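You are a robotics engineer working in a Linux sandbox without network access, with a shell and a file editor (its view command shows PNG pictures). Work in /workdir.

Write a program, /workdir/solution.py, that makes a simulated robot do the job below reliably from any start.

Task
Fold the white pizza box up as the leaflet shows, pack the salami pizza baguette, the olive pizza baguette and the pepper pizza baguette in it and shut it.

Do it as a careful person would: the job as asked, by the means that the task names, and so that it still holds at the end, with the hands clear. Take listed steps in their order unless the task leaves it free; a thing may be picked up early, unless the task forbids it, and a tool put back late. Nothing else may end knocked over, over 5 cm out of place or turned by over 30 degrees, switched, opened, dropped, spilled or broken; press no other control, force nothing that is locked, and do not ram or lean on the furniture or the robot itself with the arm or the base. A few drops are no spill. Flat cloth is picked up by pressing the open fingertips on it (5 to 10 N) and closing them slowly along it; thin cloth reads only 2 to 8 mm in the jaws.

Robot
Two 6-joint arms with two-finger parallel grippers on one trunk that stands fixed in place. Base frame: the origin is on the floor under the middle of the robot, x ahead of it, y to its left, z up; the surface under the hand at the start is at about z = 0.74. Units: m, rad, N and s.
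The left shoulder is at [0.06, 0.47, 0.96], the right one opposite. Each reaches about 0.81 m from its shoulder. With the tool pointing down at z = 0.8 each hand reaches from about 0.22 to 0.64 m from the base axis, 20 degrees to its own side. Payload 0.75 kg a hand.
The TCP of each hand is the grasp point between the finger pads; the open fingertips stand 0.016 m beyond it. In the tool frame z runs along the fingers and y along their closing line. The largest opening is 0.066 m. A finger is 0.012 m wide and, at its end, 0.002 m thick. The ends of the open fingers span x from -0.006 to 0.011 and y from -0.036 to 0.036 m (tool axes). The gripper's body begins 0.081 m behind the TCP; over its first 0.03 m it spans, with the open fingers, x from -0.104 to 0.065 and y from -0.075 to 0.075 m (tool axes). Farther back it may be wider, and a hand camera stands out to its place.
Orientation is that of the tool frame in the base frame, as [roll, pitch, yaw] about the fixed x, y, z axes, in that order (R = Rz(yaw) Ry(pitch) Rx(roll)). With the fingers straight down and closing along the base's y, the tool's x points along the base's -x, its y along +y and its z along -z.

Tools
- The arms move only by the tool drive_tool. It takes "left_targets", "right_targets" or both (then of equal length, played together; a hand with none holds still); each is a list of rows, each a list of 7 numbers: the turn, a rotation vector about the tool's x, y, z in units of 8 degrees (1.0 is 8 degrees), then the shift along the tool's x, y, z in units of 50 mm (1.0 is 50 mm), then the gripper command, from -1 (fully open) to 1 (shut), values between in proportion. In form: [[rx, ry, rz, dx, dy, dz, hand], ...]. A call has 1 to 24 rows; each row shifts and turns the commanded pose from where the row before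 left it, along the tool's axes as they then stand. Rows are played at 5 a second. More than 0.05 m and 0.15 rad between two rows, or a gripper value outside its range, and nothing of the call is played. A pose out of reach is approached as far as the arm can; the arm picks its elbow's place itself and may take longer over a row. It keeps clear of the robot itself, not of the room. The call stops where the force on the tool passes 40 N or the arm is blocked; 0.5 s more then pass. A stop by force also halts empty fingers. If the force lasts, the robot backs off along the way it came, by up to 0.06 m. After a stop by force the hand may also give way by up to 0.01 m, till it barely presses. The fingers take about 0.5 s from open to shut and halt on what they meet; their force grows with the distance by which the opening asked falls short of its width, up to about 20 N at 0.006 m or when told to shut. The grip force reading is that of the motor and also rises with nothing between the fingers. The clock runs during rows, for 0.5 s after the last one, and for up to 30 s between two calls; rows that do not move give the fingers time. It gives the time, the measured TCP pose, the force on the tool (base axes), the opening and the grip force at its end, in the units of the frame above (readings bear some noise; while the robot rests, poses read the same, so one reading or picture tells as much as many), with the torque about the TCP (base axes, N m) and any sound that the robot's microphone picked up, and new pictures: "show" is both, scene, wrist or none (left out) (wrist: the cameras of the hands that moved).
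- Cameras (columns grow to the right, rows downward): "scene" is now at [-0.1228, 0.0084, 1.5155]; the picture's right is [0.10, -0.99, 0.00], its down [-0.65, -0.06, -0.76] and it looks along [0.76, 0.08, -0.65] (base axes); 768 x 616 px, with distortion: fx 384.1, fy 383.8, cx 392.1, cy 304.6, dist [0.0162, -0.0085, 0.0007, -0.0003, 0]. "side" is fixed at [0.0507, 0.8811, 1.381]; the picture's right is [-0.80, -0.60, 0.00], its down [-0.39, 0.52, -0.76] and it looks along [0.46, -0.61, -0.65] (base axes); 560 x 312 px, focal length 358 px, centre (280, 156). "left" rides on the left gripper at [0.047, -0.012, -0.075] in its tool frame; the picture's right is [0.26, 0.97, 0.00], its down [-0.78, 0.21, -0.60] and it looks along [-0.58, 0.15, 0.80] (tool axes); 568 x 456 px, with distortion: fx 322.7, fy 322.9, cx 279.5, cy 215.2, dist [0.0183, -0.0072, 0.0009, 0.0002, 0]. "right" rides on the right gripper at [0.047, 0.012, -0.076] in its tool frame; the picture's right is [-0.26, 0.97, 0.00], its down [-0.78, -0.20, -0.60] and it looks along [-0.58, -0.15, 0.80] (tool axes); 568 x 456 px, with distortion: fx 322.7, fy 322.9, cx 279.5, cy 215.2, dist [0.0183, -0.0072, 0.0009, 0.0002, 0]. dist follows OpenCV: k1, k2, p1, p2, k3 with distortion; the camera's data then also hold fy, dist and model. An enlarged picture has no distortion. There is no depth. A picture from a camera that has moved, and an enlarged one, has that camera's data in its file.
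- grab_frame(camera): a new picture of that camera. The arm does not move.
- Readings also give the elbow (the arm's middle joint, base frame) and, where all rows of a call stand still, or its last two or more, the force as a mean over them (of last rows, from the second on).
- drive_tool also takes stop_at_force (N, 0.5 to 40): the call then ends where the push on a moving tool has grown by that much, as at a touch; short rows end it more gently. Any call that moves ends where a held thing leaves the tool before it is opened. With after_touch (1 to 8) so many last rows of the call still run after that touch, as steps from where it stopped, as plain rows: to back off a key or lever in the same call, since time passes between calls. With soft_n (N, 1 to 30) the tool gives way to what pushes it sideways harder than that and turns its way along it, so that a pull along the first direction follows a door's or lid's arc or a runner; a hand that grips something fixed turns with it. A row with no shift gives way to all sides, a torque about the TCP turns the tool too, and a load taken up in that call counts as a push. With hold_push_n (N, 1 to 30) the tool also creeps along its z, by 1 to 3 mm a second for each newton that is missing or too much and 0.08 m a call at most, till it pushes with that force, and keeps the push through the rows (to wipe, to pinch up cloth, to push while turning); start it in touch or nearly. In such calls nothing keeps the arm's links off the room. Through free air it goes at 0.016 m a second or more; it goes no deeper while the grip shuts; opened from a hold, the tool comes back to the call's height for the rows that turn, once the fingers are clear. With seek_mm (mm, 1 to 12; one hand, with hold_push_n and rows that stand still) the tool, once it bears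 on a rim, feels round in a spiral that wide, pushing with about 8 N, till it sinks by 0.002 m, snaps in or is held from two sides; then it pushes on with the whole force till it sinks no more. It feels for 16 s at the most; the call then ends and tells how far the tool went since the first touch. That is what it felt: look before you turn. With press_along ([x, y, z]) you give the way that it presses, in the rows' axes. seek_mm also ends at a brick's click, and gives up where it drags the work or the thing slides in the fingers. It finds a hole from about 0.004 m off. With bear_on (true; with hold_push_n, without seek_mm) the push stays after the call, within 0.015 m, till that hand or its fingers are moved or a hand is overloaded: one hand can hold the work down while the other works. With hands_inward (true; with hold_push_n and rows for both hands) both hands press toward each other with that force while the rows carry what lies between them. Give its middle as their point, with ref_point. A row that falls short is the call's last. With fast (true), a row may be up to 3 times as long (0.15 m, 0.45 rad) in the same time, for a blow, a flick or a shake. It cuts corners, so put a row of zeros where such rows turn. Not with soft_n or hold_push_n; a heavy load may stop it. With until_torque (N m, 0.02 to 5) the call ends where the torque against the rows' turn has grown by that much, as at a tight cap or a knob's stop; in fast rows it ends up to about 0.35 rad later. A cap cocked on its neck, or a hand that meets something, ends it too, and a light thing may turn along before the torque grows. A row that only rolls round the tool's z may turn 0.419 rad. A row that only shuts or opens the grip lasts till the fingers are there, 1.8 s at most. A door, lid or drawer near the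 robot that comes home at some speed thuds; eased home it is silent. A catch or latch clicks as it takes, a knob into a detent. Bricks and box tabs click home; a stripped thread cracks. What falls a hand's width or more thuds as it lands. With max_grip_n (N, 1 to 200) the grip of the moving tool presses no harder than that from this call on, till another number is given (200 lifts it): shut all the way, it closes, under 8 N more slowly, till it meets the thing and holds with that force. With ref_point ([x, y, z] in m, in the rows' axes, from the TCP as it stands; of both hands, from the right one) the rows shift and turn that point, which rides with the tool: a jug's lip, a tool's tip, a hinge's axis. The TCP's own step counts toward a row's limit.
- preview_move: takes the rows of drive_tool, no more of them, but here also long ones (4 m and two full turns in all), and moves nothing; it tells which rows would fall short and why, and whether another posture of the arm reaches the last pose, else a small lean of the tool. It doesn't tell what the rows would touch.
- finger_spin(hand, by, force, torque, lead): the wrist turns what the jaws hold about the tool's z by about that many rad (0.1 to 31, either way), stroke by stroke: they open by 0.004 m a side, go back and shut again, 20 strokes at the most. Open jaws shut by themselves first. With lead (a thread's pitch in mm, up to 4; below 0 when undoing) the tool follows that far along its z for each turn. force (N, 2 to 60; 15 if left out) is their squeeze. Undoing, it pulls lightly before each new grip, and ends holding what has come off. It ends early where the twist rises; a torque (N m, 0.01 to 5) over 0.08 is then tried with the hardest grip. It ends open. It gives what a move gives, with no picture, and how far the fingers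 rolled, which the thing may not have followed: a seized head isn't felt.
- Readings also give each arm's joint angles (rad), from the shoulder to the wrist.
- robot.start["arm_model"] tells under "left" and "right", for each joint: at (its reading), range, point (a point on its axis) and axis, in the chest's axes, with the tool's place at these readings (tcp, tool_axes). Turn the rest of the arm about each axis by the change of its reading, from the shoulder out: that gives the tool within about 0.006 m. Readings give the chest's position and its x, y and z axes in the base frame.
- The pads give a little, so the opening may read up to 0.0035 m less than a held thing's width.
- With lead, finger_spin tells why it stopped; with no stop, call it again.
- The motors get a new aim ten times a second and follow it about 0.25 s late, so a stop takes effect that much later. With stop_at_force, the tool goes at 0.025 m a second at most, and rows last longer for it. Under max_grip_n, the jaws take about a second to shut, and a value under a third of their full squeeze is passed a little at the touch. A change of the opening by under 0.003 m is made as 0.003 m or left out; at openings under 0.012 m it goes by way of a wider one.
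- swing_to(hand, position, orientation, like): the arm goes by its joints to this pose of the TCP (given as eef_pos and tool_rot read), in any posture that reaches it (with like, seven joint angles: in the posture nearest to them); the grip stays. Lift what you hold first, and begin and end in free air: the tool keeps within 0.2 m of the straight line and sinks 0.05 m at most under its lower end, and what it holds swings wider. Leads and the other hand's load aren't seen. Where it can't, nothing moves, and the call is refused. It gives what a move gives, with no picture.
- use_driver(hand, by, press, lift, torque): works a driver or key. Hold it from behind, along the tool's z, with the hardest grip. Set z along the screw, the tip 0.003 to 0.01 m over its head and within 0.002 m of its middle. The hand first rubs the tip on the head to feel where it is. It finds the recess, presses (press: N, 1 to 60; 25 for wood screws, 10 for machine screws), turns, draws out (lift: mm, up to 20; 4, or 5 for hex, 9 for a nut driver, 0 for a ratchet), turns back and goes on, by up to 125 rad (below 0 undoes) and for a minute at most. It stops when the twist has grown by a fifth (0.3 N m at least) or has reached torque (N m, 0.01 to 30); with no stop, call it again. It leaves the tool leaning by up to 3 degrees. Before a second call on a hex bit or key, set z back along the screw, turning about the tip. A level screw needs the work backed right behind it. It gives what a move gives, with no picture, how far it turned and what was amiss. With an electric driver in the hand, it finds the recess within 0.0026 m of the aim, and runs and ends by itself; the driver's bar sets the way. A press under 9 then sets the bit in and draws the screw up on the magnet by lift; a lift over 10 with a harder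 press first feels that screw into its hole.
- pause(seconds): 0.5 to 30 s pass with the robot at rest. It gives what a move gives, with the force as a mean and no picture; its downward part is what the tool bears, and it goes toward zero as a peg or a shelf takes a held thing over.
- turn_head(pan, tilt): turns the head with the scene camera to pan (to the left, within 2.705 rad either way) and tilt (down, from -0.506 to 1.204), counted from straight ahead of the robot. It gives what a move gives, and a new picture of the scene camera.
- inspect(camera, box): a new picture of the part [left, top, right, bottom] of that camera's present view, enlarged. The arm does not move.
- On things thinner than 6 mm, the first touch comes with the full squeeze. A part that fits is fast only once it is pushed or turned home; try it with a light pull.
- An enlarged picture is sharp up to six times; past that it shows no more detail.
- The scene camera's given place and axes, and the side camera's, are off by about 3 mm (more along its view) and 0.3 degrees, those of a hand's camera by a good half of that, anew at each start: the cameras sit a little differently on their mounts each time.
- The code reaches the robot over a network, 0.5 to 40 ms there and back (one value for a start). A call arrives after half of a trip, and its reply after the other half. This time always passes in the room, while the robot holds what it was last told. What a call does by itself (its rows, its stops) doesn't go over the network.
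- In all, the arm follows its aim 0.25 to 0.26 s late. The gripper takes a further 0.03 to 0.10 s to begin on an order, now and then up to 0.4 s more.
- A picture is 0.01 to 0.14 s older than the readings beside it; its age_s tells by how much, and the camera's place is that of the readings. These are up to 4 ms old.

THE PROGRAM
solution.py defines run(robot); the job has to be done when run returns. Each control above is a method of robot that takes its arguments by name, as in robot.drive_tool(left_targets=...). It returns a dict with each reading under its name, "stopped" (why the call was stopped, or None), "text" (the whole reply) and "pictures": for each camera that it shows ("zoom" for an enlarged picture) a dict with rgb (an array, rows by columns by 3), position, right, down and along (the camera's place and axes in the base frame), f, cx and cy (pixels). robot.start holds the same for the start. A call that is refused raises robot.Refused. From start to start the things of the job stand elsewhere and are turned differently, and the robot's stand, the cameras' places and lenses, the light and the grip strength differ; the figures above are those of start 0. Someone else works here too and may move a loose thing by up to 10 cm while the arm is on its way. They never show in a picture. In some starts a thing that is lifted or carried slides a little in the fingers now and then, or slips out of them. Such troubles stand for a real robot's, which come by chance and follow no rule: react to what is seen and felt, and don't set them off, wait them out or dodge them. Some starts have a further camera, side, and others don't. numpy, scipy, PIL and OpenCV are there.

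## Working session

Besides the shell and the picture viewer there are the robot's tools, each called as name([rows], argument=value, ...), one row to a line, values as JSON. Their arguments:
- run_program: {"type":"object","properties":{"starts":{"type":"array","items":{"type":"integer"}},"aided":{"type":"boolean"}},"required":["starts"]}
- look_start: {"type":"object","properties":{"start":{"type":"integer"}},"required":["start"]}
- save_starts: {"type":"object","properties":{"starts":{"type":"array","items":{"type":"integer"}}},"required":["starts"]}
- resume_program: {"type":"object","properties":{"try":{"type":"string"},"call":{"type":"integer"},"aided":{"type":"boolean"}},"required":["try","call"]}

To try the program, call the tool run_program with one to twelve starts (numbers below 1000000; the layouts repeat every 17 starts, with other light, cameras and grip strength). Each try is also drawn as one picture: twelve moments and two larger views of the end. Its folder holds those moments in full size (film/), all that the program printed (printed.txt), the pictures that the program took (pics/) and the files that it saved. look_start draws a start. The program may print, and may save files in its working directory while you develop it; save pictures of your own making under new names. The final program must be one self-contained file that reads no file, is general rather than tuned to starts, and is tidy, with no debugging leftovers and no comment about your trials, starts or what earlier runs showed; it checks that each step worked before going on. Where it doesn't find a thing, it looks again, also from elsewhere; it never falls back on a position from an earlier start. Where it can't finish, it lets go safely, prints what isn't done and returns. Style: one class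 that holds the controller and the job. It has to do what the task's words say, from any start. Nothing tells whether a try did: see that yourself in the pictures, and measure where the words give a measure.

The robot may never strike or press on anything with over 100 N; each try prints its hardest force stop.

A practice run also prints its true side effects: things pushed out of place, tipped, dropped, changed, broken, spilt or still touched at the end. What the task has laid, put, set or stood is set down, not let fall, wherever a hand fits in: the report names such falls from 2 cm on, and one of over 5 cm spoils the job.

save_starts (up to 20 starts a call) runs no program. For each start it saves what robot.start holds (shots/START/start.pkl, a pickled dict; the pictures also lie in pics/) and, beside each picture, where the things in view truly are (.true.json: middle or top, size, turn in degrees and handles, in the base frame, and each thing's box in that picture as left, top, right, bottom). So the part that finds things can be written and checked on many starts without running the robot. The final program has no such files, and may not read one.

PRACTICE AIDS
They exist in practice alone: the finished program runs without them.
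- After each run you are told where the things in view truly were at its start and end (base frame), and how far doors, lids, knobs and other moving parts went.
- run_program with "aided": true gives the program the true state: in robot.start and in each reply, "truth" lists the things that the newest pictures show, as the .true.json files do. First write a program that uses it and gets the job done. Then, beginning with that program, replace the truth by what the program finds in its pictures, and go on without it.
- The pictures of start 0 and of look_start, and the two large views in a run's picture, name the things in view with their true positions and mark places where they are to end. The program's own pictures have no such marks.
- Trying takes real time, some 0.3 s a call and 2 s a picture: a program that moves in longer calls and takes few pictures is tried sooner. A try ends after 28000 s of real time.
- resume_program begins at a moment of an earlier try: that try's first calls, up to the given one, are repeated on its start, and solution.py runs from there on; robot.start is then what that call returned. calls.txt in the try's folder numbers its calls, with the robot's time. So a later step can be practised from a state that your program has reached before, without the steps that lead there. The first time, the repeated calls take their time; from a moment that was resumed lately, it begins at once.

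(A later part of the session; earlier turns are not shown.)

```bash
cd /workdir && cat src/a_head.py
```

```text
"""Fold a pizza box as its leaflet shows, pack three baguettes in it and shut it.

One filter holds the box's place, its hinge angles and the errors of the cameras and the arms.
It is fed by fitting the card's edges to pictures. Every step is planned in the box's frame,
checked by a new look and repeated if it has missed.

Box frame: the origin is under the middle of the bottom, X points away from the robot, Y toward
the lid and Z up. A hand pose is (point between the fingertips, orientation, opening) in it.
Lengths are in metres. Angles are in degrees, except for joints and inside the filter.
"""
import re
from contextlib import suppress
from functools import partial
from itertools import product
from types import SimpleNamespace

import cv2
import numpy as np
from scipy.ndimage import gaussian_filter1d, map_coordinates
from scipy.spatial import cKDTree
from scipy.spatial.transform import Rotation


def vec(*values):
    return np.array(values, float)


def unit(v):
    return v / (np.linalg.norm(v, axis=-1, keepdims=True) + 1e-12)


def sind(angle):
    return np.sin(np.radians(angle))


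def cosd(angle):
    return np.cos(np.radians(angle))


def heading(v):
    return np.degrees(np.arctan2(v[1], v[0]))


def rotmat(v):
    return cv2.Rodrigues(np.asarray(v, float))[0]


def rotvec(matrix):
    return Rotation.from_matrix(matrix).as_rotvec()


def Rx(angle):
    return rotmat((np.radians(angle), 0, 0))


def Ry(angle):
    return rotmat((0, np.radians(angle), 0))


def Rz(angle):
    return rotmat((0, 0, np.radians(angle)))


def steps(first, last, size):
    """Even steps of at most this size, without the first value and with the last."""
    return np.linspace(first, last, int(np.ceil(abs(last - first) / size)) + 1)[1:]


def block(*spans, spacing=0.014):
    """Points on the faces of a cuboid."""
    axes = [np.r_[low, steps(low, high, spacing)] for low, high in spans]
    return np.array([p for p in product(*axes) if any(v in span for v, span in zip(p, spans))])


def mirrored(outline):
    return [(-x, y) for x, y in outline[::-1]]


def symmetric(*half):
    return list(half) + mirrored(half)


# The arms.
SHOULDER = {"left": vec(0.06, 0.47, 0.96), "right": vec(0.06, -0.47, 0.96)}
SENSE = {"left": -1, "right": 1}
UPPER_ARM, UPPER_ARM_BEND, FOREARM, HAND = 0.30585, 0.1958, 0.300, 0.1997
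TOOL_AXES = np.array([[0, 0, 1], [0, 1, 0], [-1, 0, 0]], float)
JOINT_RANGE = np.radians([[-170, -100, 14, -172, 6, -172], [170, 69, 170, 172, 124, 172]])
JOINT_GRACE = np.outer((-1, 1), np.radians([0, 1, 0, 0, 2, 12]))
JOINT_EASE = np.radians([[-170, -90, 34, -170, 21, -170], [170, 65.5, 165, 170, 120, 170]])
PARKED = np.radians([-28, -14, 104, 0, 90, 0])
OPEN = 0.066
TIP = vec(0.002, 0, 0.016)
DOWN = np.diag([-1.0, 1, -1])
JAWS_X, JAWS_X_FLIPPED = Rz(-90) @ DOWN, Rz(90) @ DOWN
LEVEL = Ry(-90) @ JAWS_X
FINGER = block((-0.008, 0.008), (0, 0.02), (-0.09, -0.04))
FINGER = np.vstack([FINGER, block((-0.006, 0.006), (0, 0.004), (-0.028, 0))])
HAND_BODY = {name: np.vstack([
    block((-0.035, 0.035), (-0.075, 0.075), (-0.111, -0.081)),
    block((-0.032, 0.032), (-0.03, 0.03), (-0.22, -0.111)),
    block((-0.104, -0.06), (-0.022, 0.022), (-0.125, -0.085)),
    block((-0.07, -0.03), (-0.015, 0.015), (-0.15, -0.115)),
    block((0.035, 0.065), (sense * 0.012 - 0.013, sense * 0.012 + 0.013), (-0.095, -0.068)),
]) - TIP for name, sense in SENSE.items()}
JOINT_STRIDE = np.radians([4, 4, 6, 8, 7, 8])

# The room: the middle of the arms' workspace, and heights over the table.
WORKSPACE = vec(0.48, 0.2, 0.74, 0)
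PLATFORM_FRONT, PLATFORM_HEIGHT, CLUTTER_HEIGHT, HAND_ROOM = 0.16, 0.093, 0.12, 0.1

# The food. A shape is half its length, half its width and its corners' radius.
SAUCE, SAUCE_HEIGHT, TRAY, TRAY_FLOOR = (0.069, 0.021, 0.018), 0.0245, (0.125, 0.1, 0.01), 0.004
SLOTS = {"salami": 0.051, "olive": -0.051, "pepper": 0.0}
LIFT, JUST_ABOVE, HOLD_DOWN = 0.077, 0.026, vec(0, 0, -0.003)


def arm_frames(name, q):
    """The fingertip point, the tool's axes, and the axis and origin of each joint."""
    sense, q = SENSE[name], np.degrees(q)
    turret = Rz(sense * q[0])
    elbow = SHOULDER[name] + UPPER_ARM * (turret @ Ry(q[1] + np.degrees(UPPER_ARM_BEND) - 90))[:, 0]
    forearm = turret @ Ry(q[1] + q[2] - 90)
    wrist = elbow + FOREARM * forearm[:, 0]
    rolled = forearm @ Rx(sense * q[3])
    tool = rolled @ Ry(q[4]) @ Rx(sense * q[5]) @ TOOL_AXES
    axes = [vec(0, 0, sense), turret[:, 1], turret[:, 1],
            sense * forearm[:, 0], rolled[:, 1], sense * tool[:, 2]]
    origins = [SHOULDER[name]] * 2 + [elbow] + [wrist] * 3
    return wrist + tool @ (TIP + (0, 0, HAND)), tool, np.array(axes), np.array(origins)


def arm_joints(name, point, tool):
    """The joint angles for a fingertip point and the tool's axes; a straight arm if too far."""
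    sense = SENSE[name]
    wrist = point - tool @ (TIP + (0, 0, HAND)) - SHOULDER[name]
    span = min(np.linalg.norm(wrist), UPPER_ARM + FOREARM - 1e-6)
    rise = np.arctan2(wrist[2], np.hypot(*wrist[:2]))
    upper = rise + np.arccos((UPPER_ARM**2 + span**2 - FOREARM**2) / (2 * UPPER_ARM * span))
    fore = rise - np.arccos((FOREARM**2 + span**2 - UPPER_ARM**2) / (2 * FOREARM * span))
    m = (Rz(heading(wrist)) @ rotmat((0, -fore, 0))).T @ tool @ TOOL_AXES.T
    return vec(sense * np.radians(heading(wrist)), np.pi / 2 - upper - UPPER_ARM_BEND,
               upper - fore + UPPER_ARM_BEND, sense * np.arctan2(m[1, 0], -m[2, 0]),
               np.arccos(np.clip(m[0, 0], -1, 1)), sense * np.arctan2(m[0, 1], m[0, 2]))


def within(q, limits):
    return bool(((q >= limits[0]) & (q <= limits[1])).all())


def by_finger(side, point, tool, opening, back=0.0):
    """The pose that puts one finger's inner face at a point, this far back from its end."""
    return point - tool @ vec(0, side * opening / 2, -back), tool, opening


def moved(pose, offset):
    return (pose[0] + offset, *pose[1:])


def joint_lag(q, way):
    """How far the soft joints stay behind their aim, by weight and by friction."""
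    out = UPPER_ARM * np.sin(q[1] + UPPER_ARM_BEND) + FOREARM * np.sin(q[1] + q[2]) - 0.42
    weight = vec(0, -1.2 - 2.5 * out, -0.5 - 0.5 * out, 0, 0.05, 0)
    return np.radians(weight + way * vec(0.15, 1.05 + 2.2 * out, 0.48, 0.2, 0.25, 0.15))


# The blank, drawn flat. Each panel has a parent, a point on its hinge, its axis and an outline.
CARD, WALL = 0.003, 0.0495
SIDE = [(0.1065, -0.1045), (0.156, -0.1045), (0.156, 0.1045), (0.1065, 0.1045)]
FRONT_EAR = [(0.11, -0.164), (0.1445, -0.164), (0.1545, -0.1445), (0.1545, -0.1033), (0.11, -0.1033)]
BACK_EAR = [(0.11, 0.1033), (0.1545, 0.1033), (0.1545, 0.14), (0.1445, 0.1595), (0.11, 0.1595)]
WING = [(0.1015, 0.1625), (0.11, 0.164), (0.121, 0.172), (0.131, 0.184), (0.1433, 0.206),
        (0.1433, 0.3365), (0.1015, 0.352)]
PANELS = {
    "bottom": (None, None, None, symmetric((0.1065, -0.1065), (0.1065, 0.1065))),
    "near side": ("bottom", (-0.1065, 0), (0, 1), mirrored(SIDE)),
    "far side": ("bottom", (0.1065, 0), (0, -1), SIDE),
    "near back ear": ("near side", (0, 0.1033), (1, 0), mirrored(BACK_EAR)),
    "far back ear": ("far side", (0, 0.1033), (1, 0), BACK_EAR),
    "near front ear": ("near side", (0, -0.1033), (-1, 0), mirrored(FRONT_EAR)),
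    "far front ear": ("far side", (0, -0.1033), (-1, 0), FRONT_EAR),
    "front wall": ("bottom", (0, -0.1065), (-1, 0), symmetric((0.108, -0.1567), (0.108, -0.1065))),
    "wall top": ("front wall", (0, -0.1557), (-1, 0), symmetric((0.1035, -0.1626), (0.1035, -0.1557))),
    "inner wall": ("wall top", (0, -0.1626), (-1, 0), symmetric(
        (0.043, -0.2105), (0.045, -0.2135), (0.077, -0.2135), (0.079, -0.2105), (0.101, -0.2105),
        (0.1035, -0.1626))),
    "back wall": ("bottom", (0, 0.1065), (1, 0), symmetric((0.107, 0.1065), (0.107, 0.1559))),
    "lid": ("back wall", (0, 0.1559), (1, 0), symmetric((0.103, 0.1559), (0.103, 0.359))),
    "near wing": ("lid", (-0.1015, 0), (0, 1), mirrored(WING)),
    "far wing": ("lid", (0.1015, 0), (0, -1), WING),
    "flap": ("lid", (0, 0.3575), (1, 0), symmetric((0.0965, 0.3575), (0.086, 0.3995))),
}
NAMES = list(PANELS)
SIDES = {"far": 1, "near": -1}
LOW_WALL, ROLL = 28, {"far": (0, 52), "near": (-13, 44)}
FRONT = ("front wall", "wall top", "inner wall")
TRIES = 6


def draw_blank():
    """A map of the flat blank, one cell a millimetre, that holds the number of each panel."""
    cells = np.full((700, 400), -1, np.int16)
    for number, (*_, outline) in enumerate(PANELS.values()):
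        corners = np.round((np.array(outline) + (0.2, 0.25)) * 16000).astype(np.int32)
        cv2.fillPoly(cells, [corners], number, shift=4)
    return cells


BLANK = draw_blank()


def panel_at(points):
    cell = np.clip((points[..., :2] + (0.2005, 0.2505)) * 1000, 0, (399, 699)).astype(int)
    return BLANK[cell[..., 1], cell[..., 0]]


def front_angles(rise, fold):
    """How the front's three hinges share a fold over the ears."""
    top = min(max(fold / 2, fold - 25), 90)
    return dict(zip(FRONT, (rise, top, fold - top)))


def sample_rims():
    """Points along every panel's outline: place, outward way, panel, and whether it is cut."""
    rows = []
    for number, (*_, outline) in enumerate(PANELS.values()):
        for a, b in zip(np.array(outline), np.roll(outline, -1, 0)):
            count, along = int(np.linalg.norm(b - a) / 0.006), unit(b - a)
            rows += [(*(a + (b - a) * (k + 0.5) / count), 0, along[1], -along[0], 0, number)
                     for k in range(count)]
    rows = np.array(rows)
    point, out = rows[:, :3], rows[:, 3:6]
    return point, out, rows[:, 6].astype(int), panel_at(point + 0.0015 * out) < 0


def carried_by(hinge):
    """The panels that turn with this one."""
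    return [hinge] + [n for child in NAMES if PANELS[child][0] == hinge for n in carried_by(child)]


def panel_frames(angles):
    """For hinge angles by name: how each panel is turned and shifted from the flat drawing."""
    frames = {"bottom": (np.eye(3), vec(0, 0, CARD / 2))}
    for name, (parent, pivot, axis, _) in list(PANELS.items())[1:]:
        turn, shift = frames[parent]
        turned = turn @ rotmat(vec(*axis, 0) * np.radians(angles[name]))
        frames[name] = turned, shift + (turn - turned) @ vec(*pivot, 0)
    return frames


RIM_POINT, RIM_OUT, RIM_PANEL, RIM_CUT = sample_rims()
FACE_POINT = np.array(list(product(np.arange(-0.15, 0.16, 0.012), np.arange(-0.21, 0.4, 0.012), [0])))
FACE_POINT = FACE_POINT[panel_at(FACE_POINT) >= 0]
CARD_POINT, CARD_PANEL = np.vstack([FACE_POINT, RIM_POINT]), np.r_[panel_at(FACE_POINT), RIM_PANEL]
CARRIES = np.array([[name in carried_by(hinge) for hinge in NAMES[1:]] for name in NAMES])

# The filter's state. JITTER is the error of one picture alone, and BOX is x, y, z and yaw. An arm
# has six joint offsets, a shift of its base, and the shift and the turn of its camera's mount.
JITTER, HEAD, BOX, ANGLES = np.arange(6), np.arange(6, 12), np.arange(12, 16), np.arange(16, 30)
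ARM = {"left": np.arange(30, 45), "right": np.arange(45, 60)}
HINGE = dict(zip(NAMES[1:], ANGLES))
ARM_DOUBT = np.r_[np.radians([1.3, 0.6, 0.6, 4, 2, 2.2]), 0.008, 0.004, 0.003, [0.0018] * 3, [0.002] * 3]
FIRST_DOUBT = np.r_[[1] * 6, 0.002, 0.002, 0.004, [0.004] * 3, 1, 1, 0.001, 1, [0.002] * 14,
                    ARM_DOUBT, ARM_DOUBT]


def project(picture, camera, points):
    """The pixels of points, for a camera given as its place and axes."""
    seen = (points - camera[0]) @ camera[1]
    depth = np.maximum(seen[..., 2], 1e-3)
    x, y = seen[..., 0] / depth, seen[..., 1] / depth
    if picture.get("dist") is not None:
        k1, k2, p1, p2, k3 = picture["dist"]
        r = np.minimum(x * x + y * y, 2)
        gain = 1 + r * (k1 + r * (k2 + r * k3))
        x, y = (x * gain + 2 * p1 * x * y + p2 * (r + 2 * x * x),
                y * gain + 2 * p2 * x * y + p1 * (r + 2 * y * y))
    return np.stack([picture["cx"] + picture["f"] * x,
                     picture["cy"] + picture.get("fy", picture["f"]) * y], -1)


def sample(image, pixels, outside=0.0):
    return map_coordinates(image, [pixels[..., 1], pixels[..., 0]], order=1, cval=outside)


def disc(radius):
    return cv2.getStructuringElement(cv2.MORPH_ELLIPSE, (2 * int(radius) + 1,) * 2)


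def outside(points, shape):
    """How far points lie outside a rounded rectangle; below 0 inside."""
    past = np.abs(points) - shape[:2] + shape[2]
    return np.linalg.norm(np.maximum(past, 0), axis=-1) + np.minimum(past.max(-1), 0) - shape[2]
```

```bash
cd /workdir && cat src/b_move.py; cat exp_fault.py; cat dev_solution.py; cat dev.py | head -150
```

```text
class BoxPacker:
    """The controller and the job. A step that misses raises RuntimeError and is tried anew."""

    def __init__(self, robot):
        self.robot, self.reading, self.heard = robot, robot.start, ""
        self.state = np.zeros(len(FIRST_DOUBT))
        self.state[BOX] = WORKSPACE
        self.doubt = np.diag(FIRST_DOUBT**2)
        self.unseen, self.resting = set(), np.zeros(len(HINGE))
        self.random = np.random.default_rng(0)
        self.edge, self.free = 0.25, (1.0, -1.0)
        self.tray = None
        self.tray_moved, self.placed = vec(0, 0, 0), set()
        self.scene, self.surveyed = robot.start["pictures"]["scene"], False
        self.left, self.right = self.arms = [SimpleNamespace(name=name) for name in SHOULDER]
        for arm in self.arms:
            self.take_over(arm)
            arm.opening, arm.adrift = OPEN, True

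    # ---- Driving the arms ----

    def call(self, control, **arguments):
        try:
            reply = getattr(self.robot, control)(**arguments)
        except self.robot.Refused as refusal:
            for arm in self.arms:
                arm.adrift = True
            raise RuntimeError(f"{control} was refused: {refusal}") from refusal
        if "left_eef_pos" in reply:
            self.reading = reply
        self.heard += "".join(line for line in reply["text"].split("\n") if "heard" in line)
        return reply

    def wait(self, seconds):
        for _ in range(seconds // 10):
            self.call("pause", seconds=10)

    def read(self, arm, name):
        return self.reading[f"{arm.name}_{name}"]

    def width(self, arm):
        return self.read(arm, "grip_width")

    def joints(self, arm):
        tool = Rotation.from_euler("xyz", self.read(arm, "tool_rot")).as_matrix()
        return arm_joints(arm.name, self.read(arm, "eef_pos") + tool @ TIP, tool)

    def take_over(self, arm):
        """Go on from the measured pose, which is the commanded one after a stop."""
        arm.aim = arm.farthest = np.clip(self.joints(arm), *JOINT_RANGE)
        arm.way, arm.trim = np.zeros((2, 6))
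        arm.lead = joint_lag(arm.aim, 0)
        arm.sent = self.joints(arm) + arm.lead

    def regain(self, arm):
        """Make the commanded pose known again after the arm has given way by itself.
        Close to the robot's body this is refused, and the arm stays adrift till its next travel."""
        if arm.adrift:
            asked = self.joints(arm)
            with suppress(RuntimeError):
                self.call("swing_to", hand=arm.name, position=list(self.read(arm, "eef_pos")),
                          orientation=list(self.read(arm, "tool_rot")),
                          like=list(self.read(arm, "joint angles")))
                self.take_over(arm)
                arm.sent, arm.lead, arm.adrift = asked, asked - arm.aim, False

    def hand(self, arm, q=None):
        """The pose at which the arm is aimed, or the one that it has at these joint readings."""
        errors = self.state[ARM[arm.name]]
        point, tool = arm_frames(arm.name, (arm.aim if q is None else q) + errors[:6])[:2]
        return self.to_box(point + errors[6:9]), self.box_frame()[1].T @ tool, arm.opening

    def solve(self, arm, point, tool):
        errors = self.state[ARM[arm.name]]
        point, tool = self.to_room(point) - errors[6:9], self.box_frame()[1] @ tool
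        return arm_joints(arm.name, point, tool) - errors[:6]

    def reaches(self, arm, point, tool):
        return within(self.solve(arm, point, tool)[1:3], JOINT_EASE[:, 1:3])

    def leaning(self, arm, point, tool):
        """The tool's axes, leaned toward the shoulder as far as the reach asks."""
        away = point - self.to_box(SHOULDER[arm.name])
        tools = [rotmat(unit(vec(away[1], -away[0], 0)) * np.radians(angle)) @ tool for angle in range(55)]
        return next((tool for tool in tools if self.reaches(arm, point, tool)), tools[-1])

    def facing(self, arm, point, least):
        """The axes of a tool with level fingertips that leans toward its side, easy on the joints."""
        away = heading(point - self.to_box(SHOULDER[arm.name]))
        tools = (Rz(away + SENSE[arm.name] * turn) @ Ry(-lean) @ DOWN
                 for lean in range(least, 55) for turn in range(0, 50, 3))
        easy = (tool for tool in tools if within(self.solve(arm, point, tool), JOINT_EASE))
        return next(easy, Rz(away) @ Ry(-55) @ DOWN)

    def backed(self, arm, pose, distance):
        """A pose drawn back along its fingers by this distance, or as far as the arm reaches."""
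        poses = (moved(pose, -back * pose[1][:, 2]) for back in np.linspace(distance, 0, 12))
        return next((p for p in poses if within(self.solve(arm, *p[:2]), JOINT_RANGE)), pose)

    def rows_to(self, arm, q, opening, leading):
        """The rows that bring the arm to these joint angles, led by what the joints will lag."""
        q = np.clip(q, *JOINT_RANGE)
        change = q - arm.farthest
        if leading:
            turned = (change * arm.way <= 0) & (np.abs(change) > 0.001)
            arm.way = np.where(turned, np.sign(change), arm.way)
            arm.lead = joint_lag(q, arm.way) + arm.trim
        arm.farthest = np.where((change * arm.way > 0) | (not leading), q, arm.farthest)
        (start, first), (end, last) = (arm_frames(arm.name, x)[:2] for x in (arm.sent, q + arm.lead))
        shift, turn = end - start - (last - first) @ TIP, rotvec(first.T @ last)
        count = int(max(np.linalg.norm(shift) / 0.049, np.linalg.norm(turn) / 0.148)) + 1
        arm.aim, arm.sent, arm.opening = q, q + arm.lead, opening
        return [np.r_[turn / count / np.radians(8), shift @ first @ rotmat(turn * k / count) / count / 0.05,
                      np.clip(1 - 2 * opening / OPEN, -1, 1)].tolist() for k in range(count)]

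    def play(self, arms, courses, may_stop=False, **options):
        """Drive each arm through its (joints, opening) targets. Where it may stop, a slip of the
        card is passed over and any other stop ends the move."""
        for arm, course in zip(arms, courses):
            for (q, _), (before, _) in zip(course, [(arm.aim, 0), *course]):
                q[5] = np.unwrap([before[5], q[5]])[1]
                if not within(q, JOINT_RANGE + JOINT_GRACE):
                    raise RuntimeError(f"the {arm.name} arm doesn't reach")
        pressing = "hold_push_n" in options
        if pressing:
            options["press_along"] = (-arm_frames(arms[0].name, arms[0].sent)[1][2]).tolist()
            arms[0].adrift = True
        rows, passed = [], []
        for number, targets in enumerate(zip(*courses), 1):
            new = [self.rows_to(arm, *target, not pressing) for arm, target in zip(arms, targets)]
            count = max(map(len, new))
            rows += zip(*(part + [[0.0] * 6 + part[-1][6:]] * (count - len(part)) for part in new))
            passed += [number] * count
        for first in range(0, len(rows), 24):
            parts = zip(arms, zip(*rows[first:first + 24]))
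            targets = {f"{arm.name}_targets": list(part) for arm, part in parts}
            reply = self.call("drive_tool", **targets, **options)
            if reply["stopped"] or "out of reach" in reply["text"]:
                self.left.adrift = self.right.adrift = True
                for arm in arms:
                    self.take_over(arm)
                if not may_stop:
                    raise RuntimeError(f"the arm was stopped: {reply['stopped'] or 'out of reach'}")
                slip = re.search(r"row (\d+).*left the tool", reply["stopped"] or "")
                if slip:
                    done = passed[first + int(slip[1]) - 1]
                    self.play(arms, [course[done:] for course in courses], may_stop, **options)
                return

    def follow(self, arm, poses, stride=0.025, **options):
        """Move the hand through these poses on straight ways."""
        course = []
        for start, end in zip([self.hand(arm)] + poses, poses):
            shift, turn = end[0] - start[0], rotvec(start[1].T @ end[1])
            count = max(1, np.linalg.norm(shift) / stride, np.linalg.norm(turn) / 0.096)
            course += [(self.solve(arm, start[0] + share * shift, start[1] @ rotmat(share * turn)),
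                        start[2] + share * (end[2] - start[2])) for share in steps(0, 1, 1 / count)]
        self.play([arm], [course], **options)

    def shift(self, arm, offset, **options):
        self.follow(arm, [moved(self.hand(arm), offset)], **options)

    def set_jaws(self, arm, openings, **options):
        self.play([arm], [[(arm.aim, opening) for opening in openings]], **options)

    def arrive(self, arm, pose):
        """Glide to a pose through free air, and trim the joints until the readings agree."""
        start = self.hand(arm)[0]
        self.follow(arm, [moved(pose, share * 0.015 * unit(start - pose[0])) for share in (1, 0.4, 0.12, 0)
                          if share * 0.015 <= np.linalg.norm(start - pose[0])])
        for _ in range(3):
            point, tool, _ = self.hand(arm, self.joints(arm))
            if np.linalg.norm(point - pose[0]) < 0.0015 and np.linalg.norm(rotvec(tool.T @ pose[1])) < 0.01:
                break
            miss = arm.aim - self.joints(arm)
            miss[np.abs(miss) < 0.0012] = 0
            friction = joint_lag(arm.aim, 1) - joint_lag(arm.aim, 0)
            change = np.where(miss * arm.way < 0, -0.3 * np.sign(miss) * friction, 0.9 * miss)
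            arm.trim = np.clip(arm.trim + change, -0.025, 0.025)
            arm.way, arm.farthest = np.where(miss != 0, np.sign(miss), arm.way), arm.aim
            self.set_jaws(arm, [arm.opening])

    def press_down(self, arm, force, **options):
        """Press on what lies just below. The first step takes up the joints' friction."""
        self.shift(arm, (0, 0, -0.002))
        self.set_jaws(arm, [arm.opening] * 10, hold_push_n=force, **options)
        if self.hand(arm, self.joints(arm))[0][2] < -0.008:
            raise RuntimeError("the fingers find nothing to press on")

    def drag(self, arm, offset, force):
        """Slide what lies under the fingertips, make up for what the arm trails, and lift off."""
        self.press_down(arm, force)
        goal = self.hand(arm, self.joints(arm))[0] + offset @ self.box_frame()[1]
        for _ in range(3):
            miss = (goal - self.hand(arm, self.joints(arm))[0]) * (1, 1, 0)
            if np.linalg.norm(miss) > 0.002:
                self.shift(arm, miss, stride=0.007, hold_push_n=force)
        self.lift_off(arm)

    def lift_off(self, arm):
        self.regain(arm)
        self.shift(arm, (0, 0, 0.06))

    def carry(self, place, arms, poses, shares=None, **options):
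        """Slide the box to a place (x, y). Each hand has one pose, or one for each share of the way."""
        start = self.state[BOX].copy()
        change = vec(*place, start[2], 0) - start
        if shares is None:
            shares = steps(0, 1, 0.008 / max(0.016, np.hypot(*change[:2]), 0.23 * abs(change[3])))
        courses = [[] for _ in arms]
        for number, share in enumerate(shares):
            self.state[BOX] = start + share * change
            for arm, course, pose in zip(arms, courses, poses):
                point, tool, opening = pose[number] if isinstance(pose, list) else pose
                course.append((self.solve(arm, point, tool), opening))
        self.state[BOX] = start
        self.play(arms, courses, **options)
        self.state[BOX] = start + change

    def body(self, arm, q, opening):
        """Points on the fingers, the hand and the forearm."""
        errors = self.state[ARM[arm.name]]
        point, tool, _, origins = arm_frames(arm.name, q + errors[:6])
        finger = FINGER + (0, opening / 2, 0)
        hand = point + np.vstack([finger, finger * (1, -1, 1), HAND_BODY[arm.name]]) @ tool.T
        forearm = np.linspace(origins[2], origins[3], 16)[:, None] + 0.032 * np.vstack([np.eye(3), -np.eye(3)])
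        return np.vstack([hand, forearm.reshape(-1, 3)]) + errors[6:9]

    def room_gap(self, points):
        """How far points stay from the platform, the table, the tray and the things beside them."""
        x, y, z = (points - (0, 0, self.state[BOX[2]])).T
        (right, left), front = self.free, self.edge - x
        solids = [(x - PLATFORM_FRONT, z - PLATFORM_HEIGHT), (front, z), (front, z - 0.025, y - right),
                  (front, z - CLUTTER_HEIGHT, np.minimum(y - right + 0.25, left - 0.01 - y))]
        return min(np.max(gaps, 0).min() for gaps in solids)

    def gaps(self, arm, targets):
        """How far the arm stays from everything else at each of these (joints, opening) targets."""
        other = self.left if arm is self.right else self.right
        near = cKDTree(np.vstack([self.card_points(), self.body(other, other.aim, other.opening)]))
        bodies = (self.body(arm, *target) for target in targets)
        return np.array([min(near.query(body, distance_upper_bound=0.05)[0].min(), self.room_gap(body))
                         for body in bodies])

    def travel(self, arm, goal, opening, least=0.008):
        """Take the arm to these joint angles by the clearest of several routes."""
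        self.regain(arm)
        arm.trim, routes = np.zeros(6), [[goal]]
        for lift in np.radians([6, 14, 26, 40]):
            up = vec(0, -lift, 0, 0, 0, 0)
            routes += [[arm.aim + up, goal + up, goal], [arm.aim + up, PARKED, goal + up, goal]]
        best = np.inf
        for route in routes:
            joints = [a + share * (b - a) for a, b in zip([arm.aim] + route, route)
                      for share in steps(0, 1, 1 / max(1, np.linalg.norm((b - a) / JOINT_STRIDE)))]
            if 0.1 * len(joints) < best and all(within(q, JOINT_RANGE) for q in joints):
                course = list(zip(joints, np.linspace(arm.opening, opening, len(joints) + 1)[1:]))
                gaps = self.gaps(arm, course)
                cost = 0.1 * len(course) + (np.maximum(0.045 - gaps, 0)**2).sum() / 0.012**2
                if cost < best and gaps[2:-2].min(initial=1) > least:
                    best, chosen = cost, course
        if best == np.inf:
            raise RuntimeError(f"the {arm.name} arm finds no free way")
        self.play([arm], [chosen])

    def park(self, arm):
        if np.abs(arm.aim - PARKED).max() > 0.1:
            self.travel(arm, PARKED, max(arm.opening, 0.03), least=0)

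    def approach(self, arm, pose, hover=None):
        """Travel to a pose near the card, look from there, and glide in if the box still stands."""
        hover = hover or self.backed(arm, pose, 0.055)
        self.travel(arm, self.solve(arm, *hover[:2]), hover[2])
        before = self.to_room(pose[0])
        self.look(arm)
        if np.linalg.norm(self.to_room(pose[0]) - before) > 0.02:
            raise RuntimeError("the box has moved")
        self.follow(arm, [hover])
        self.arrive(arm, pose)

    def check_place(self, arm, slack, trouble):
        if np.linalg.norm(self.hand(arm, self.joints(arm))[0] - self.hand(arm)[0]) > slack:
            raise RuntimeError(trouble)

    def holds(self, arm):
        return 0.0009 < self.width(arm) < 0.007

    def check_pinch(self, arm):
        if not self.holds(arm):
            raise RuntimeError(f"the {arm.name} hand doesn't hold the card")

    def pinch(self, arm):
        self.set_jaws(arm, [0.022, 0.013, 0, 0, 0])
        self.check_pinch(arm)

    def let_go(self, arm, opening=0.026, back=0.06):
        self.set_jaws(arm, [opening] * 3, max_grip_n=200)
        self.follow(arm, [self.backed(arm, self.hand(arm), back)])

    def clear_view(self, arm, angles):
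        """Park an arm and see where the hinges stand that it has moved."""
        self.expect(angles)
        self.park(arm)
        self.look()

LAY={int(k):np.array(v) for k,v in json.load(open('/workdir/layouts.json')).items()}
FAULT={int(k):v for k,v in CFG['faults'].items()}
Plain=Dev
class Dev(Plain):
    def fault(s):
        if 'layout' not in s.__dict__:
            c=s.true_state()
            if not c: return ['none']
            s.layout=min(LAY,key=lambda i:np.linalg.norm(LAY[i]-c[0][:2]));s.log('LAYOUT',s.layout,FAULT.get(s.layout))
            if FAULT.get(s.layout,[0])[0]=='fetch': job.HAND_ROOM=0.116
        return FAULT.get(s.layout,['none'])
    def find_box(s):
        super().find_box();s.fault()
    def checkpoint(s,k):
        f=s.fault()
        if f[0]=='move' and k==f[1] and not s.__dict__.get('injected') and not s.__dict__.get('raised'):
            s.injected=1;s.log('INJECT move',f)
            s.release_box()
            keep=s.state[BOX].copy();s.fetch_box(keep[:2]+f[2]);s.state[BOX]=keep;s.log('INJECTED',s.truth_line())
        super().checkpoint(k)
    def grasp_baguette(s,arm,*a):
        super().grasp_baguette(arm,*a);f=s.fault()
        if f[0]=='slip' and len(s.placed)==f[1] and not s.__dict__.get('injected'):
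            s.injected=1;kind=list(SLOTS)[f[1]];here=s.hand(arm);slot=moved(s.slot_grip(arm,kind,a[2],s.state[BOX]),(0,0,LIFT))
            s.log('INJECT slip',f)
            s.follow(arm,[(here[0]+f[2]*(slot[0]-here[0]),here[1]@rotmat(f[2]*rotvec(here[1].T@slot[1])),0.0)],stride=0.015)
            s.set_jaws(arm,[0.06]*3,max_grip_n=200);s.set_jaws(arm,[0]*4)
            s.call('inspect',camera='scene',box=[250,180,560,420])
            s.log('INJECTED',{k:(np.round(t['centre'],3).tolist(),t.get('yaw')) for k,t in s.now.items() if 'baguette' in k})
            raise RuntimeError('the held thing left the tool')
import sys; sys.path.insert(0,'/workdir')
from wrap import run
import numpy as np, json, cv2, time, kin
from scipy.spatial.transform import Rotation as Rot
from boxm import *
np.set_printoptions(precision=1,suppress=True,linewidth=170)
DOWN=np.diag([-1.,1,-1])
def Rz(a): return Rot.from_euler('z',a,degrees=True).as_matrix()
def Ry(a): return Rot.from_euler('y',a,degrees=True).as_matrix()
def Rx(a): return Rot.from_euler('x',a,degrees=True).as_matrix()
def sind(a): return np.sin(np.radians(a))
def cosd(a): return np.cos(np.radians(a))
def V(*a): return np.array(a,float)
def grip(w): return float(np.clip(1-2*w/0.066,-1,1))
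SHORT={'left side':'LS','right side':'RS','left front ear':'LF','right front ear':'RF','left back ear':'LB','right back ear':'RB','front wall':'FW','wall top':'WT','inner wall':'IW','back wall':'BW','lid':'LID','left lid wing':'LW','right lid wing':'RW','lid flap':'FL'}
class Dev:
    def __init__(s,robot):
        s.r=robot; s.last=robot.start; s.cmd={}; s.g={}; s.T={}; s.bias={}; s.f=open('log.txt','w'); s.n=0
        s.cam=dict(robot.start.get('pictures') or {})
        for h in ('left','right'):
            s.cmd[h]=s.pose(h); s.bias[h]=(np.zeros(3),np.eye(3)); s.g[h]=grip(s.last[h+'_grip_width'])
        s.take(robot.start)
    def log(s,*a): print(*a,file=s.f,flush=True)
    def take(s,r):
        if 'left_eef_pos' in r: s.last=r
        for t in r.get('truth') or []: s.T[t['name']]=t
        s.seen=[t['name'] for t in r.get('truth') or []]
        for k,p in (r.get('pictures') or {}).items(): s.cam[k]=p
        return r
    def box(s): s.c,s.B=true_box({k:v for k,v in s.T.items() if k in s.seen or k=='white pizza box'}); return s.c,s.B
    def pose(s,h):
        return np.array(s.last[h+'_eef_pos']),Rot.from_euler('xyz',s.last[h+'_tool_rot']).as_matrix()
    def true(s,h):
        p,R=s.pose(h);b,D=s.bias[h];return p+b,D@R
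    def rows(s,h,poses):
        p,R=s.cmd[h];out=[]
        for q,Q,g in poses:
            out.append([*(Rot.from_matrix(R.T@Q).as_rotvec()/np.radians(8)),*(R.T@(q-p)/0.05),g]);p,R=q,Q
            j=kin.ik(h,q,Q)
            if j is None or j[2]<0.3 or j[4]<0.15 or j[4]>2.15 or abs(j[5])>3.0 or j[1]>1.2: s.log('!! IK',h,q*1000,j if j is None else np.degrees(j))
        s.cmd[h]=(p,R);s.g[h]=g
        return [[float(x) for x in r] for r in out]
    def interp(s,h,keys,step=0.03,astep=0.12):
        p,R=s.cmd[h];g0=s.g[h];out=[]
        for q,Q,g in keys:
            q=np.array(q,float);Q=R if Q is None else Q;g=g0 if g is None else g
            w=Rot.from_matrix(R.T@Q).as_rotvec()
            n=int(max(1,np.ceil(np.linalg.norm(q-p)/step),np.ceil(np.linalg.norm(w)/astep)))
            out+=[(p+(q-p)*k/n,R@Rot.from_rotvec(w*k/n).as_matrix(),g0+(g-g0)*k/n) for k in range(1,n+1)]
            p,R,g0=q,Q,g
        return out
    def play(s,h,poses,**kw):
        for i in range(0,len(poses),24):
            k=dict(kw)
            if i+24<len(poses): k.pop('show',None)
            s.take(s.r.drive_tool(**{h+'_targets':s.rows(h,poses[i:i+24])},**k))
            if s.last['stopped']:
                s.log('STOP',s.last['stopped'])
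                s.cmd[h]=s.pose(h);break
        extra=[l for l in s.last['text'].split('\n') if not l.startswith(('left_','right_','time_s','chest','head pan','left joints','right joints','stops so'))]
        if extra: s.log('   text:',extra)
        return s.last
    def go(s,h,q,Q=None,g=None,step=0.03,**kw): return s.play(h,s.interp(h,[(q,Q,g)],step),**kw)
    # box frame: P is the point `pt` of the tool (default: middle of the finger ends)
    def tocmd(s,h,P,Q,pt=(0.002,0,0.016)):
        b,D=s.bias[h];R=s.B@Q;return s.c+s.B@np.array(P)-R@np.array(pt)-b,D.T@R
    def bpath(s,h,keys,pt=(0.002,0,0.016),step=0.03,astep=0.12,off=None,**kw):
        K=[]
        for P,Q,w in keys:
            p,R=s.tocmd(h,P,Q,pt)
            if off is not None: p=p+off[0];R=off[1]@R
            K.append((p,R,None if w is None else grip(w)))
        s.aim=s.tocmd(h,P,Q,pt)
        return s.play(h,s.interp(h,K,step,astep),**kw)
    def bgo(s,h,P,Q,w=None,fix=0,**kw):
        s.bpath(h,[(P,Q,w)],**kw)
        for i in range(fix): s.trim(h)
    def trim(s,h):
        p,R=s.pose(h);a,A=s.aim;c,C=s.cmd[h]
        s.go(h,c+(a-p),A@R.T@C)
    def off(s,h):
        p,R=s.pose(h);c,C=s.cmd[h];return c-p,C@R.T
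    def tip(s,h,pt=(0.002,0,0.016)):
        p,R=s.true(h);return s.B.T@(p+R@np.array(pt)-s.c)
    def rep(s,tag='',h='left'):
        p,R=s.true(h);w=s.last[h+'_grip_width'];b=s.T['white pizza box']
        a=' '.join('%s %.0f'%(v,s.T['white pizza box '+k]['now']) for k,v in SHORT.items() if 'white pizza box '+k in s.seen and abs(s.T['white pizza box '+k]['now'])>0.5)
        s.log(tag,'| t',s.last['time_s'],'y-',s.tip(h,(.002,-w/2,.016))*1000,'y+',s.tip(h,(.002,w/2,.016))*1000,'w %.1f'%(w*1000),'gf',s.last[h+'_gripper_force'],'lag',s.B.T@s.off(h)[0]*1000,'F',s.B.T@s.last[h+'_contact_force'],'| box',s.B.T@(np.array(b['centre'])-s.c)*1000,b['yaw'],b['tilt'],a)
    def zoom(s,P=(0,0,0.03),half=80,cam='scene'):
        u,v=project(s.cam[cam],s.c+s.B@np.array(P));H,W=s.cam[cam]['rgb'].shape[:2]
        u=np.clip(u,half,W-half);v=np.clip(v,half*.8,H-half*.8)
        return s.take(s.r.inspect(camera=cam,box=[int(u-half),int(v-half*.8),int(u+half),int(v+half*.8)]))['pictures']['zoom']
    def head(s,pan,tilt): s.take(s.r.turn_head(pan=pan,tilt=tilt))
    def grab(s,cam): return s.take(s.r.grab_frame(camera=cam))['pictures'][cam]
    def calib(s,h,keep=None):
        import cal1
        pic=s.grab(h);m=np.ones(len(cal1.PTS),bool) if keep is None else keep(cal1.PTS)
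        (c1,R1),nin,n,e,sd=cal1.fit(pic,cal1.PTS[m]@s.B.T+s.c,cal1.NRM[m]@s.B.T)
        c0,R0=cam_pose(pic);D=R1@R0.T;p=s.pose(h)[0];s.bias[h]=(c1+D@(p-c0)-p,D)
        s.log('calib',nin,n,sd[:3]*1000,s.bias[h][0]*1000,Rot.from_matrix(D).as_rotvec(degrees=True))
def touch(d,h,force=8,step=0.003,n=14):
    """lower until the upward force reading is `force`"""
    for i in range(n):
        f=d.last[h+'_contact_force'][2]
        if f>force-1 and i>0: break
        d.go(h,d.cmd[h][0]-[0,0,np.clip((force-f)/2000,0.001,step)])
Dev.touch=touch
def regulate(d,h,force=8,tol=2.5):
    f=d.last[h+'_contact_force'][2]
    if abs(f-force)>tol: return V(0,0,np.clip((f-force)/2500,-0.003,0.003))
    return V(0,0,0)
Dev.regulate=regulate
```

```bash
cd /workdir && ls runs | tail -30; ls runs/085_start158 | head -20; cat runs/085_start158/printed.txt | head -30; sed -n 525,560p runs/085_start158/calls.txt | cut -c1-220; cat wrap.py
```

```text
079_start116
079_start117
080_start120
080_start121
080_start123
080_start125
080_start130
080_start137
080_start138
080_start140
080_start142
080_start147
080_start500003
080_start777777
081_start123
082_start123
083_start123
084_start123
085_start123
085_start154
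085_start155
085_start158
085_start159
085_start161
085_start162
085_start163
085_start164
085_start166
085_start167
085_start500003
calls.txt
ck_1011.0_0.3126_0.1173.pkl
ck_1095.5_0.3105_0.1186.pkl
ck_1181.1_0.3087_0.1190.pkl
ck_1259.4_0.3109_0.1190.pkl
ck_1272.2_0.3119_-0.6037.pkl
ck_1382.2_0.3078_-0.6023.pkl
ck_245.8_0.3118_-0.6034.pkl
ck_468.5_0.3105_-0.6051.pkl
ck_469.5_0.3103_-0.6051.pkl
ck_61.7_0.3095_-0.6043.pkl
ck_722.1_0.3098_-0.6035.pkl
ck_835.5_0.3110_0.1128.pkl
ck_928.4_0.3100_-0.6027.pkl
film
film.png
log.txt
pics
printed.txt
rec.pkl
Trying to lock the front wall: the box has moved.
Trying to pack the olive baguette: the arm was stopped: stopped in row 14 (left hand): the held thing left the tool; the commanded pose is now the measured one.
Trying to pack the olive baguette: the baguette isn't where it was.
Trying to pack the olive baguette: the baguette isn't where it was.
Trying to pack the olive baguette: the baguette isn't where it was.
Trying to pack the olive baguette: the baguette isn't where it was.
Trying to pack the olive baguette: the baguette isn't where it was.
Stopped: could not pack the olive baguette. Not done: pack the olive baguette, pack the pepper baguette, put the tray back, shut the lid.
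525 1380.8 s drive_tool
526 1380.8 s inspect
527 1381.1 s inspect
528 1382.2 s pause
529 1382.2 s inspect
530 1382.5 s inspect
531 1388.6 s drive_tool
532 1390.0 s drive_tool
533 1390.0 s grab_frame
534 1391.7 s drive_tool
535 1391.7 s grab_frame
536 1393.5 s drive_tool
537 1396.6 s drive_tool
538 1398.2 s drive_tool
539 1400.1 s drive_tool
540 1404.6 s drive_tool
541 1405.4 s swing_to
542 1406.5 s drive_tool
543 1408.3 s drive_tool
544 1413.7 s drive_tool
545 1414.7 s turn_head
546 1414.8 s inspect
547 1420.5 s inspect
548 1420.8 s inspect
549 1421.0 s inspect
550 1427.0 s drive_tool
551 1428.2 s drive_tool
552 1428.3 s grab_frame
553 1429.6 s drive_tool
554 1431.3 s drive_tool
555 1436.7 s drive_tool
556 1437.8 s turn_head
557 1437.8 s inspect
558 1443.0 s inspect
559 1443.3 s inspect
560 1443.6 s inspect
"""dev wrapper round job.py: logs against the truth, checkpoints for resume_program"""
import json,glob,pickle,traceback,time,os
from job import *
import job,boxm
np.set_printoptions(precision=1,suppress=True,linewidth=190)
CFG=json.load(open('/workdir/dev.json'))
TN=lambda h:'white pizza box '+h.replace('near wing','left lid wing').replace('far wing','right lid wing').replace('near','left').replace('far','right').replace('flap','lid flap')
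SH=dict(zip(HINGE,'NS FS NB FB NF FF FW WT IW BW LID NW FWi FL'.split()))
TRACE='''drag survey drag_blank raise_side roll_wall tip_blank crease_wall lower_lid take restore_blank fold_back_ear fold_front_ear fold_ears raise_front lock_front hold_box release_box raise_lid
fold_wing fold_flap arrange make_room fetch_box drag_tray grasp_baguette pack shut_lid push_lid back_off approach pinch carry crease let_go press_down park regain find_box'''.split()
def short(a):
    if isinstance(a,SimpleNamespace): return getattr(a,'name','view')
    if isinstance(a,(str,int)): return str(a)
    if isinstance(a,float): return '%.3g'%a
    if isinstance(a,tuple) and len(a)==3 and isinstance(a[0],np.ndarray): return str((a[0]*1000).round())
    if isinstance(a,(tuple,np.ndarray)) and len(a) in(2,3) and np.isscalar(a[0]): return str((np.array(a)*1000).round())
    return ''
class Dev(BoxPacker):
    def __init__(s,robot):
        s.f=open('log.txt','w');s.n=0;s.T={};s.depth=0;s.rec=[];s.first=0;s.adepth=0
        super().__init__(robot);s.see(robot.start) if 0 else s.note(robot.start)
    def log(s,*a): print('%4d %5.0f'%(s.n,s.reading['time_s']),' '*s.depth,*a,file=s.f,flush=True)
    def note(s,r):
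        if r.get('truth'):
            s.now={t['name']:t for t in r['truth']};s.T.update(s.now)
    def call(s,control,**k):
        s.n+=1
        try: r=super().call(control,**k)
        except RuntimeError: s.n-=CFG.get('refused_uncounted',0);raise
        s.note(r)
        extra=[l for l in r['text'].split('\n') if l and not l.startswith(('left_','right_','time_s','chest','head pan','left joints','right joints','stops so'))]
        if control in('drive_tool','swing_to') and (extra or r.get('stopped')): s.log('  text:',r.get('stopped'),str(extra)[:300])
        return r
    def play(s,arms,courses,*a,**k):
        try: return super().play(arms,courses,*a,**k)
        finally:
            for arm in arms:
                p,R,_=s.hand(arm,s.joints(arm));P,Q,w=s.hand(arm)
                s.rec.append(dict(kind='lag',n=s.n,arm=arm.name,aim=arm.aim.copy(),sent=arm.sent.copy(),way=arm.way.copy(),q=s.joints(arm),by=[f.name for f in traceback.extract_stack()][-8:-1],adrift=arm.adrift,z=p[2]))
                s.log('  .',arm.name[0],'%d'%len(courses[0]),'at',(p*1000).round(1),'off',((p-P)*1000).round(1),'%.1f°'%np.degrees(np.linalg.norm(rotvec(R.T@Q))),'w %.1f/%.0f'%(s.width(arm)*1000,w*1000),'F',np.array(s.read(arm,'contact_force')).round(),' '.join(x for x in k if x!='may_stop'))
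            if CFG.get('film') and any(f.name in CFG['film'] for f in traceback.extract_stack()) and traceback.extract_stack()[-2].name!='travel':
                s.call('inspect',camera='scene',box=s.dbox());s.log('   film',s.truth_line())
    def dbox(s):
        sc=s.scene;cam=np.array(sc['position']),np.array([sc['right'],sc['down'],sc['along']]).T
        px=project(sc,cam,s.card_points());return np.clip([px.min(0)-25,px.max(0)+25],0,(768,616)).astype(int).ravel().tolist()
    def true_state(s):
        if 'white pizza box' not in getattr(s,'now',{}): return None
        c,B=boxm.true_box(s.now);return np.r_[c,np.radians(heading(B[:,0]))],{h:s.now[TN(h)]['now'] for h in HINGE if TN(h) in s.now}
    def truth_line(s):
        t=s.true_state()
        if not t: return ''
        return 'true box %s %.1f '%((t[0][:2]*1000).round(),np.degrees(t[0][3]))+' '.join('%s%.*f'%(SH[h],int(SH[h] in('FW','WT','IW')),a) for h,a in t[1].items() if abs(a)>2)
    def refine(s,*a):
        r=super().refine(*a);s.share=r[2];return r
    def keep(s,kind,view,*args):
        s.rec.append(dict(kind=kind,n=s.n,thumb=view.picture['rgb'][::40,::40].copy(),pic={k:v for k,v in view.picture.items() if k!='rgb'},arm=view.arm and view.arm.name,reading={k:v for k,v in s.reading.items() if k not in('pictures','truth')},state=s.state.copy(),doubt=s.doubt.copy(),unseen=set(s.unseen),resting=s.resting.copy(),args=args,truth=s.true_state(),things=getattr(s,'now',None),aims=[(a.aim.copy(),a.opening) for a in s.arms]))
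    def fit_box(s,view,*a):
        if s.T:
            for h in sorted(s.unseen) if len(s.unseen)<9 else []:
                if TN(h) not in s.now:
                    now=s.now;sc=s.scene;cam=np.array(sc['position']),np.array([sc['right'],sc['down'],sc['along']]).T
                    px=project(sc,cam,s.card_points()[CARD_PANEL==NAMES.index(h)].mean(0));s.call('inspect',camera='scene',box=np.clip([px-28,px+28],0,(768,616)).astype(int).ravel().tolist());s.now={**now,**s.now}
        s.keep('box',view,*a);t0=time.process_time();before=s.state[BOX].copy();ok=super().fit_box(view,*a);t=s.true_state();A=s.angles();bad=False
        line='LOOK %s %.2f (%.1fs) box %s %.1f'%('ok' if ok else 'FAIL',s.share,time.process_time()-t0,(s.state[BOX[:2]]*1000).round(),np.degrees(s.state[BOX[3]]))
        if t:
            e=s.state[BOX]-t[0];line+=' err %s %.1f |'%((e[:2]*1000).round(1),np.degrees(e[3]))
            line+=' '.join('%s %.0f/%s%s'%(SH[h],A[h],'%.0f'%t[1][h] if h in t[1] else '?','!!' if abs(A[h]-t[1].get(h,A[h]))>7 else '') for h in HINGE if abs(A[h])>3 or abs(t[1].get(h,0))>3)
            if CFG.get('oracle') and (ok or a[0]>0.03):
                for h,v in t[1].items():
                    if abs(A[h]-v)>7: s.state[HINGE[h]]=s.resting[HINGE[h]-ANGLES[0]]=np.radians(v)
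                if np.hypot(*e[:2])>0.006 or abs(e[3])>0.03: s.state[BOX]=t[0];line+=' BOX!!'
                ok=True
        else: line+=' |'+' '.join('%s %.0f'%(SH[h],A[h]) for h in HINGE if abs(A[h])>3)
        s.log(line,'unseen %s'%[SH[h] for h in s.unseen] if s.unseen else '');return ok
    def fit_hand(s,view):
        s.keep('hand',view);t0=time.process_time();q=s.joints(view.arm);p=s.hand(view.arm,q)[0];ok=super().fit_hand(view)
        s.log('HAND %s %s %.2f (%.1fs) tip moved %s'%(view.arm.name,'ok' if ok else 'FAIL',s.share,time.process_time()-t0,((s.hand(view.arm,q)[0]-p)*1000).round(1)),'joints',np.degrees(s.state[ARM[view.arm.name][:6]]).round(1),'base',(s.state[ARM[view.arm.name][6:9]]*1000).round(1));return ok
    def make_view(s,*a): s.view=super().make_view(*a);return s.view
    def measure_table(s,view): s.keep('table',view);super().measure_table(view);s.log('TABLE edge %.3f free %s'%(s.edge,np.round(s.free,3).tolist()))
    def find_food(s):
        food=super().find_food();s.keep('food',s.view,s.free,s.tray);out=[]
        for k,v in [*food.items(),('tray',s.tray)]:
            t=getattr(s,'now',{}).get('baking tray' if k=='tray' else k+' pizza baguette')
            if v: out.append('%s %s %.0f'%(k,(v[0][:2]*1000).round(),v[1])+(' err %s %.0f'%(((v[0][:2]-t['centre'][:2])*1000).round(),(v[1]-t['yaw']+45)%90-45) if t else ''))
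        s.log('FOOD',' | '.join(out));return food
    def sight_baguette(s,view,p,y,*a):
        s.keep('sight',view,p,y);r=super().sight_baguette(view,p,y,*a);s.log('SIGHT moved',((r[0]-p)*1000).round(1),r[1]-y);return r
    def attempt(s,aim,done,step):
        names=[p[0] for p in s.plan()];top=s.adepth==0;k=names.index(aim) if top else -1
        if top and k<s.first: return
        if top and k>CFG.get('until',99): raise SystemExit
        if top and k>s.first: s.checkpoint(k)
        s.adepth+=1;s.log('==' if top else '--',k,aim)
        def logged():
            try: step()
            except RuntimeError as e: s.log('MISS',e,'<',' < '.join(f.name for f in traceback.extract_tb(e.__traceback__)[::-1] if f.name not in('traced','logged','<lambda>')));raise
        try: super().attempt(aim,done,logged)
        finally: s.adepth-=1
    def back_off(s):
        s.misses=getattr(s,'misses',0)+1
        if s.misses>CFG.get('misses',99):
            s.call('inspect',camera='scene',box=s.dbox());s.log('   film',s.truth_line());raise SystemExit
        super().back_off()
    def checkpoint(s,k):
        s.call('pause',seconds=0.5);r=s.reading
        d={n:v for n,v in s.__dict__.items() if n not in('robot','f','reading','rec','view','misses')};d['first']=k
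        pickle.dump(d,open('ck_%.1f_%.4f_%.4f.pkl'%(r['time_s'],r['left_eef_pos'][0],r['right_eef_pos'][1]),'wb'));s.log('CHECKPOINT',k,'call',s.n)
    def raise_front(s):
        if s.__dict__.pop('raised',0): return
        super().raise_front();s.raised=1;s.checkpoint(5);del s.raised
    def resume(s):
        r=s.reading;key=lambda f:(lambda t,a,b:abs(t-r['time_s'])/3+abs(a-r['left_eef_pos'][0])*300+abs(b-r['right_eef_pos'][1])*300)(*map(float,f.split('ck_')[1][:-4].split('_')))
        f=min(glob.glob('/workdir/runs/*/ck_*.pkl'),key=key);s.__dict__.update(pickle.load(open(f,'rb')));s.log('resume',f,key(f))
def tracer(name):
    def traced(s,*a,**k):
        s.log(name,*[x for x in map(short,a) if x]);s.depth+=1
        try: return getattr(base,name)(s,*a,**k)
        finally: s.depth-=1
    return traced
base=Dev
Dev=type('Dev',(base,),{n:tracer(n) for n in TRACE if hasattr(base,n) and n not in('regain','park')})
if CFG.get('exp'): exec(open('/workdir/'+CFG['exp']).read())
def run(robot):
    if robot.start['time_s']>0.5: robot.start.setdefault('pictures',{}).setdefault('scene',None)
    s=Dev(robot)
    try:
        if robot.start['time_s']>0.5: s.resume()
        s.run()
    except SystemExit: print('dev stop at call',s.n)
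    except Exception: s.log(traceback.format_exc());print('CRASH',traceback.format_exc()[-300:])
    pickle.dump(s.rec,open('rec.pkl','wb'))
```

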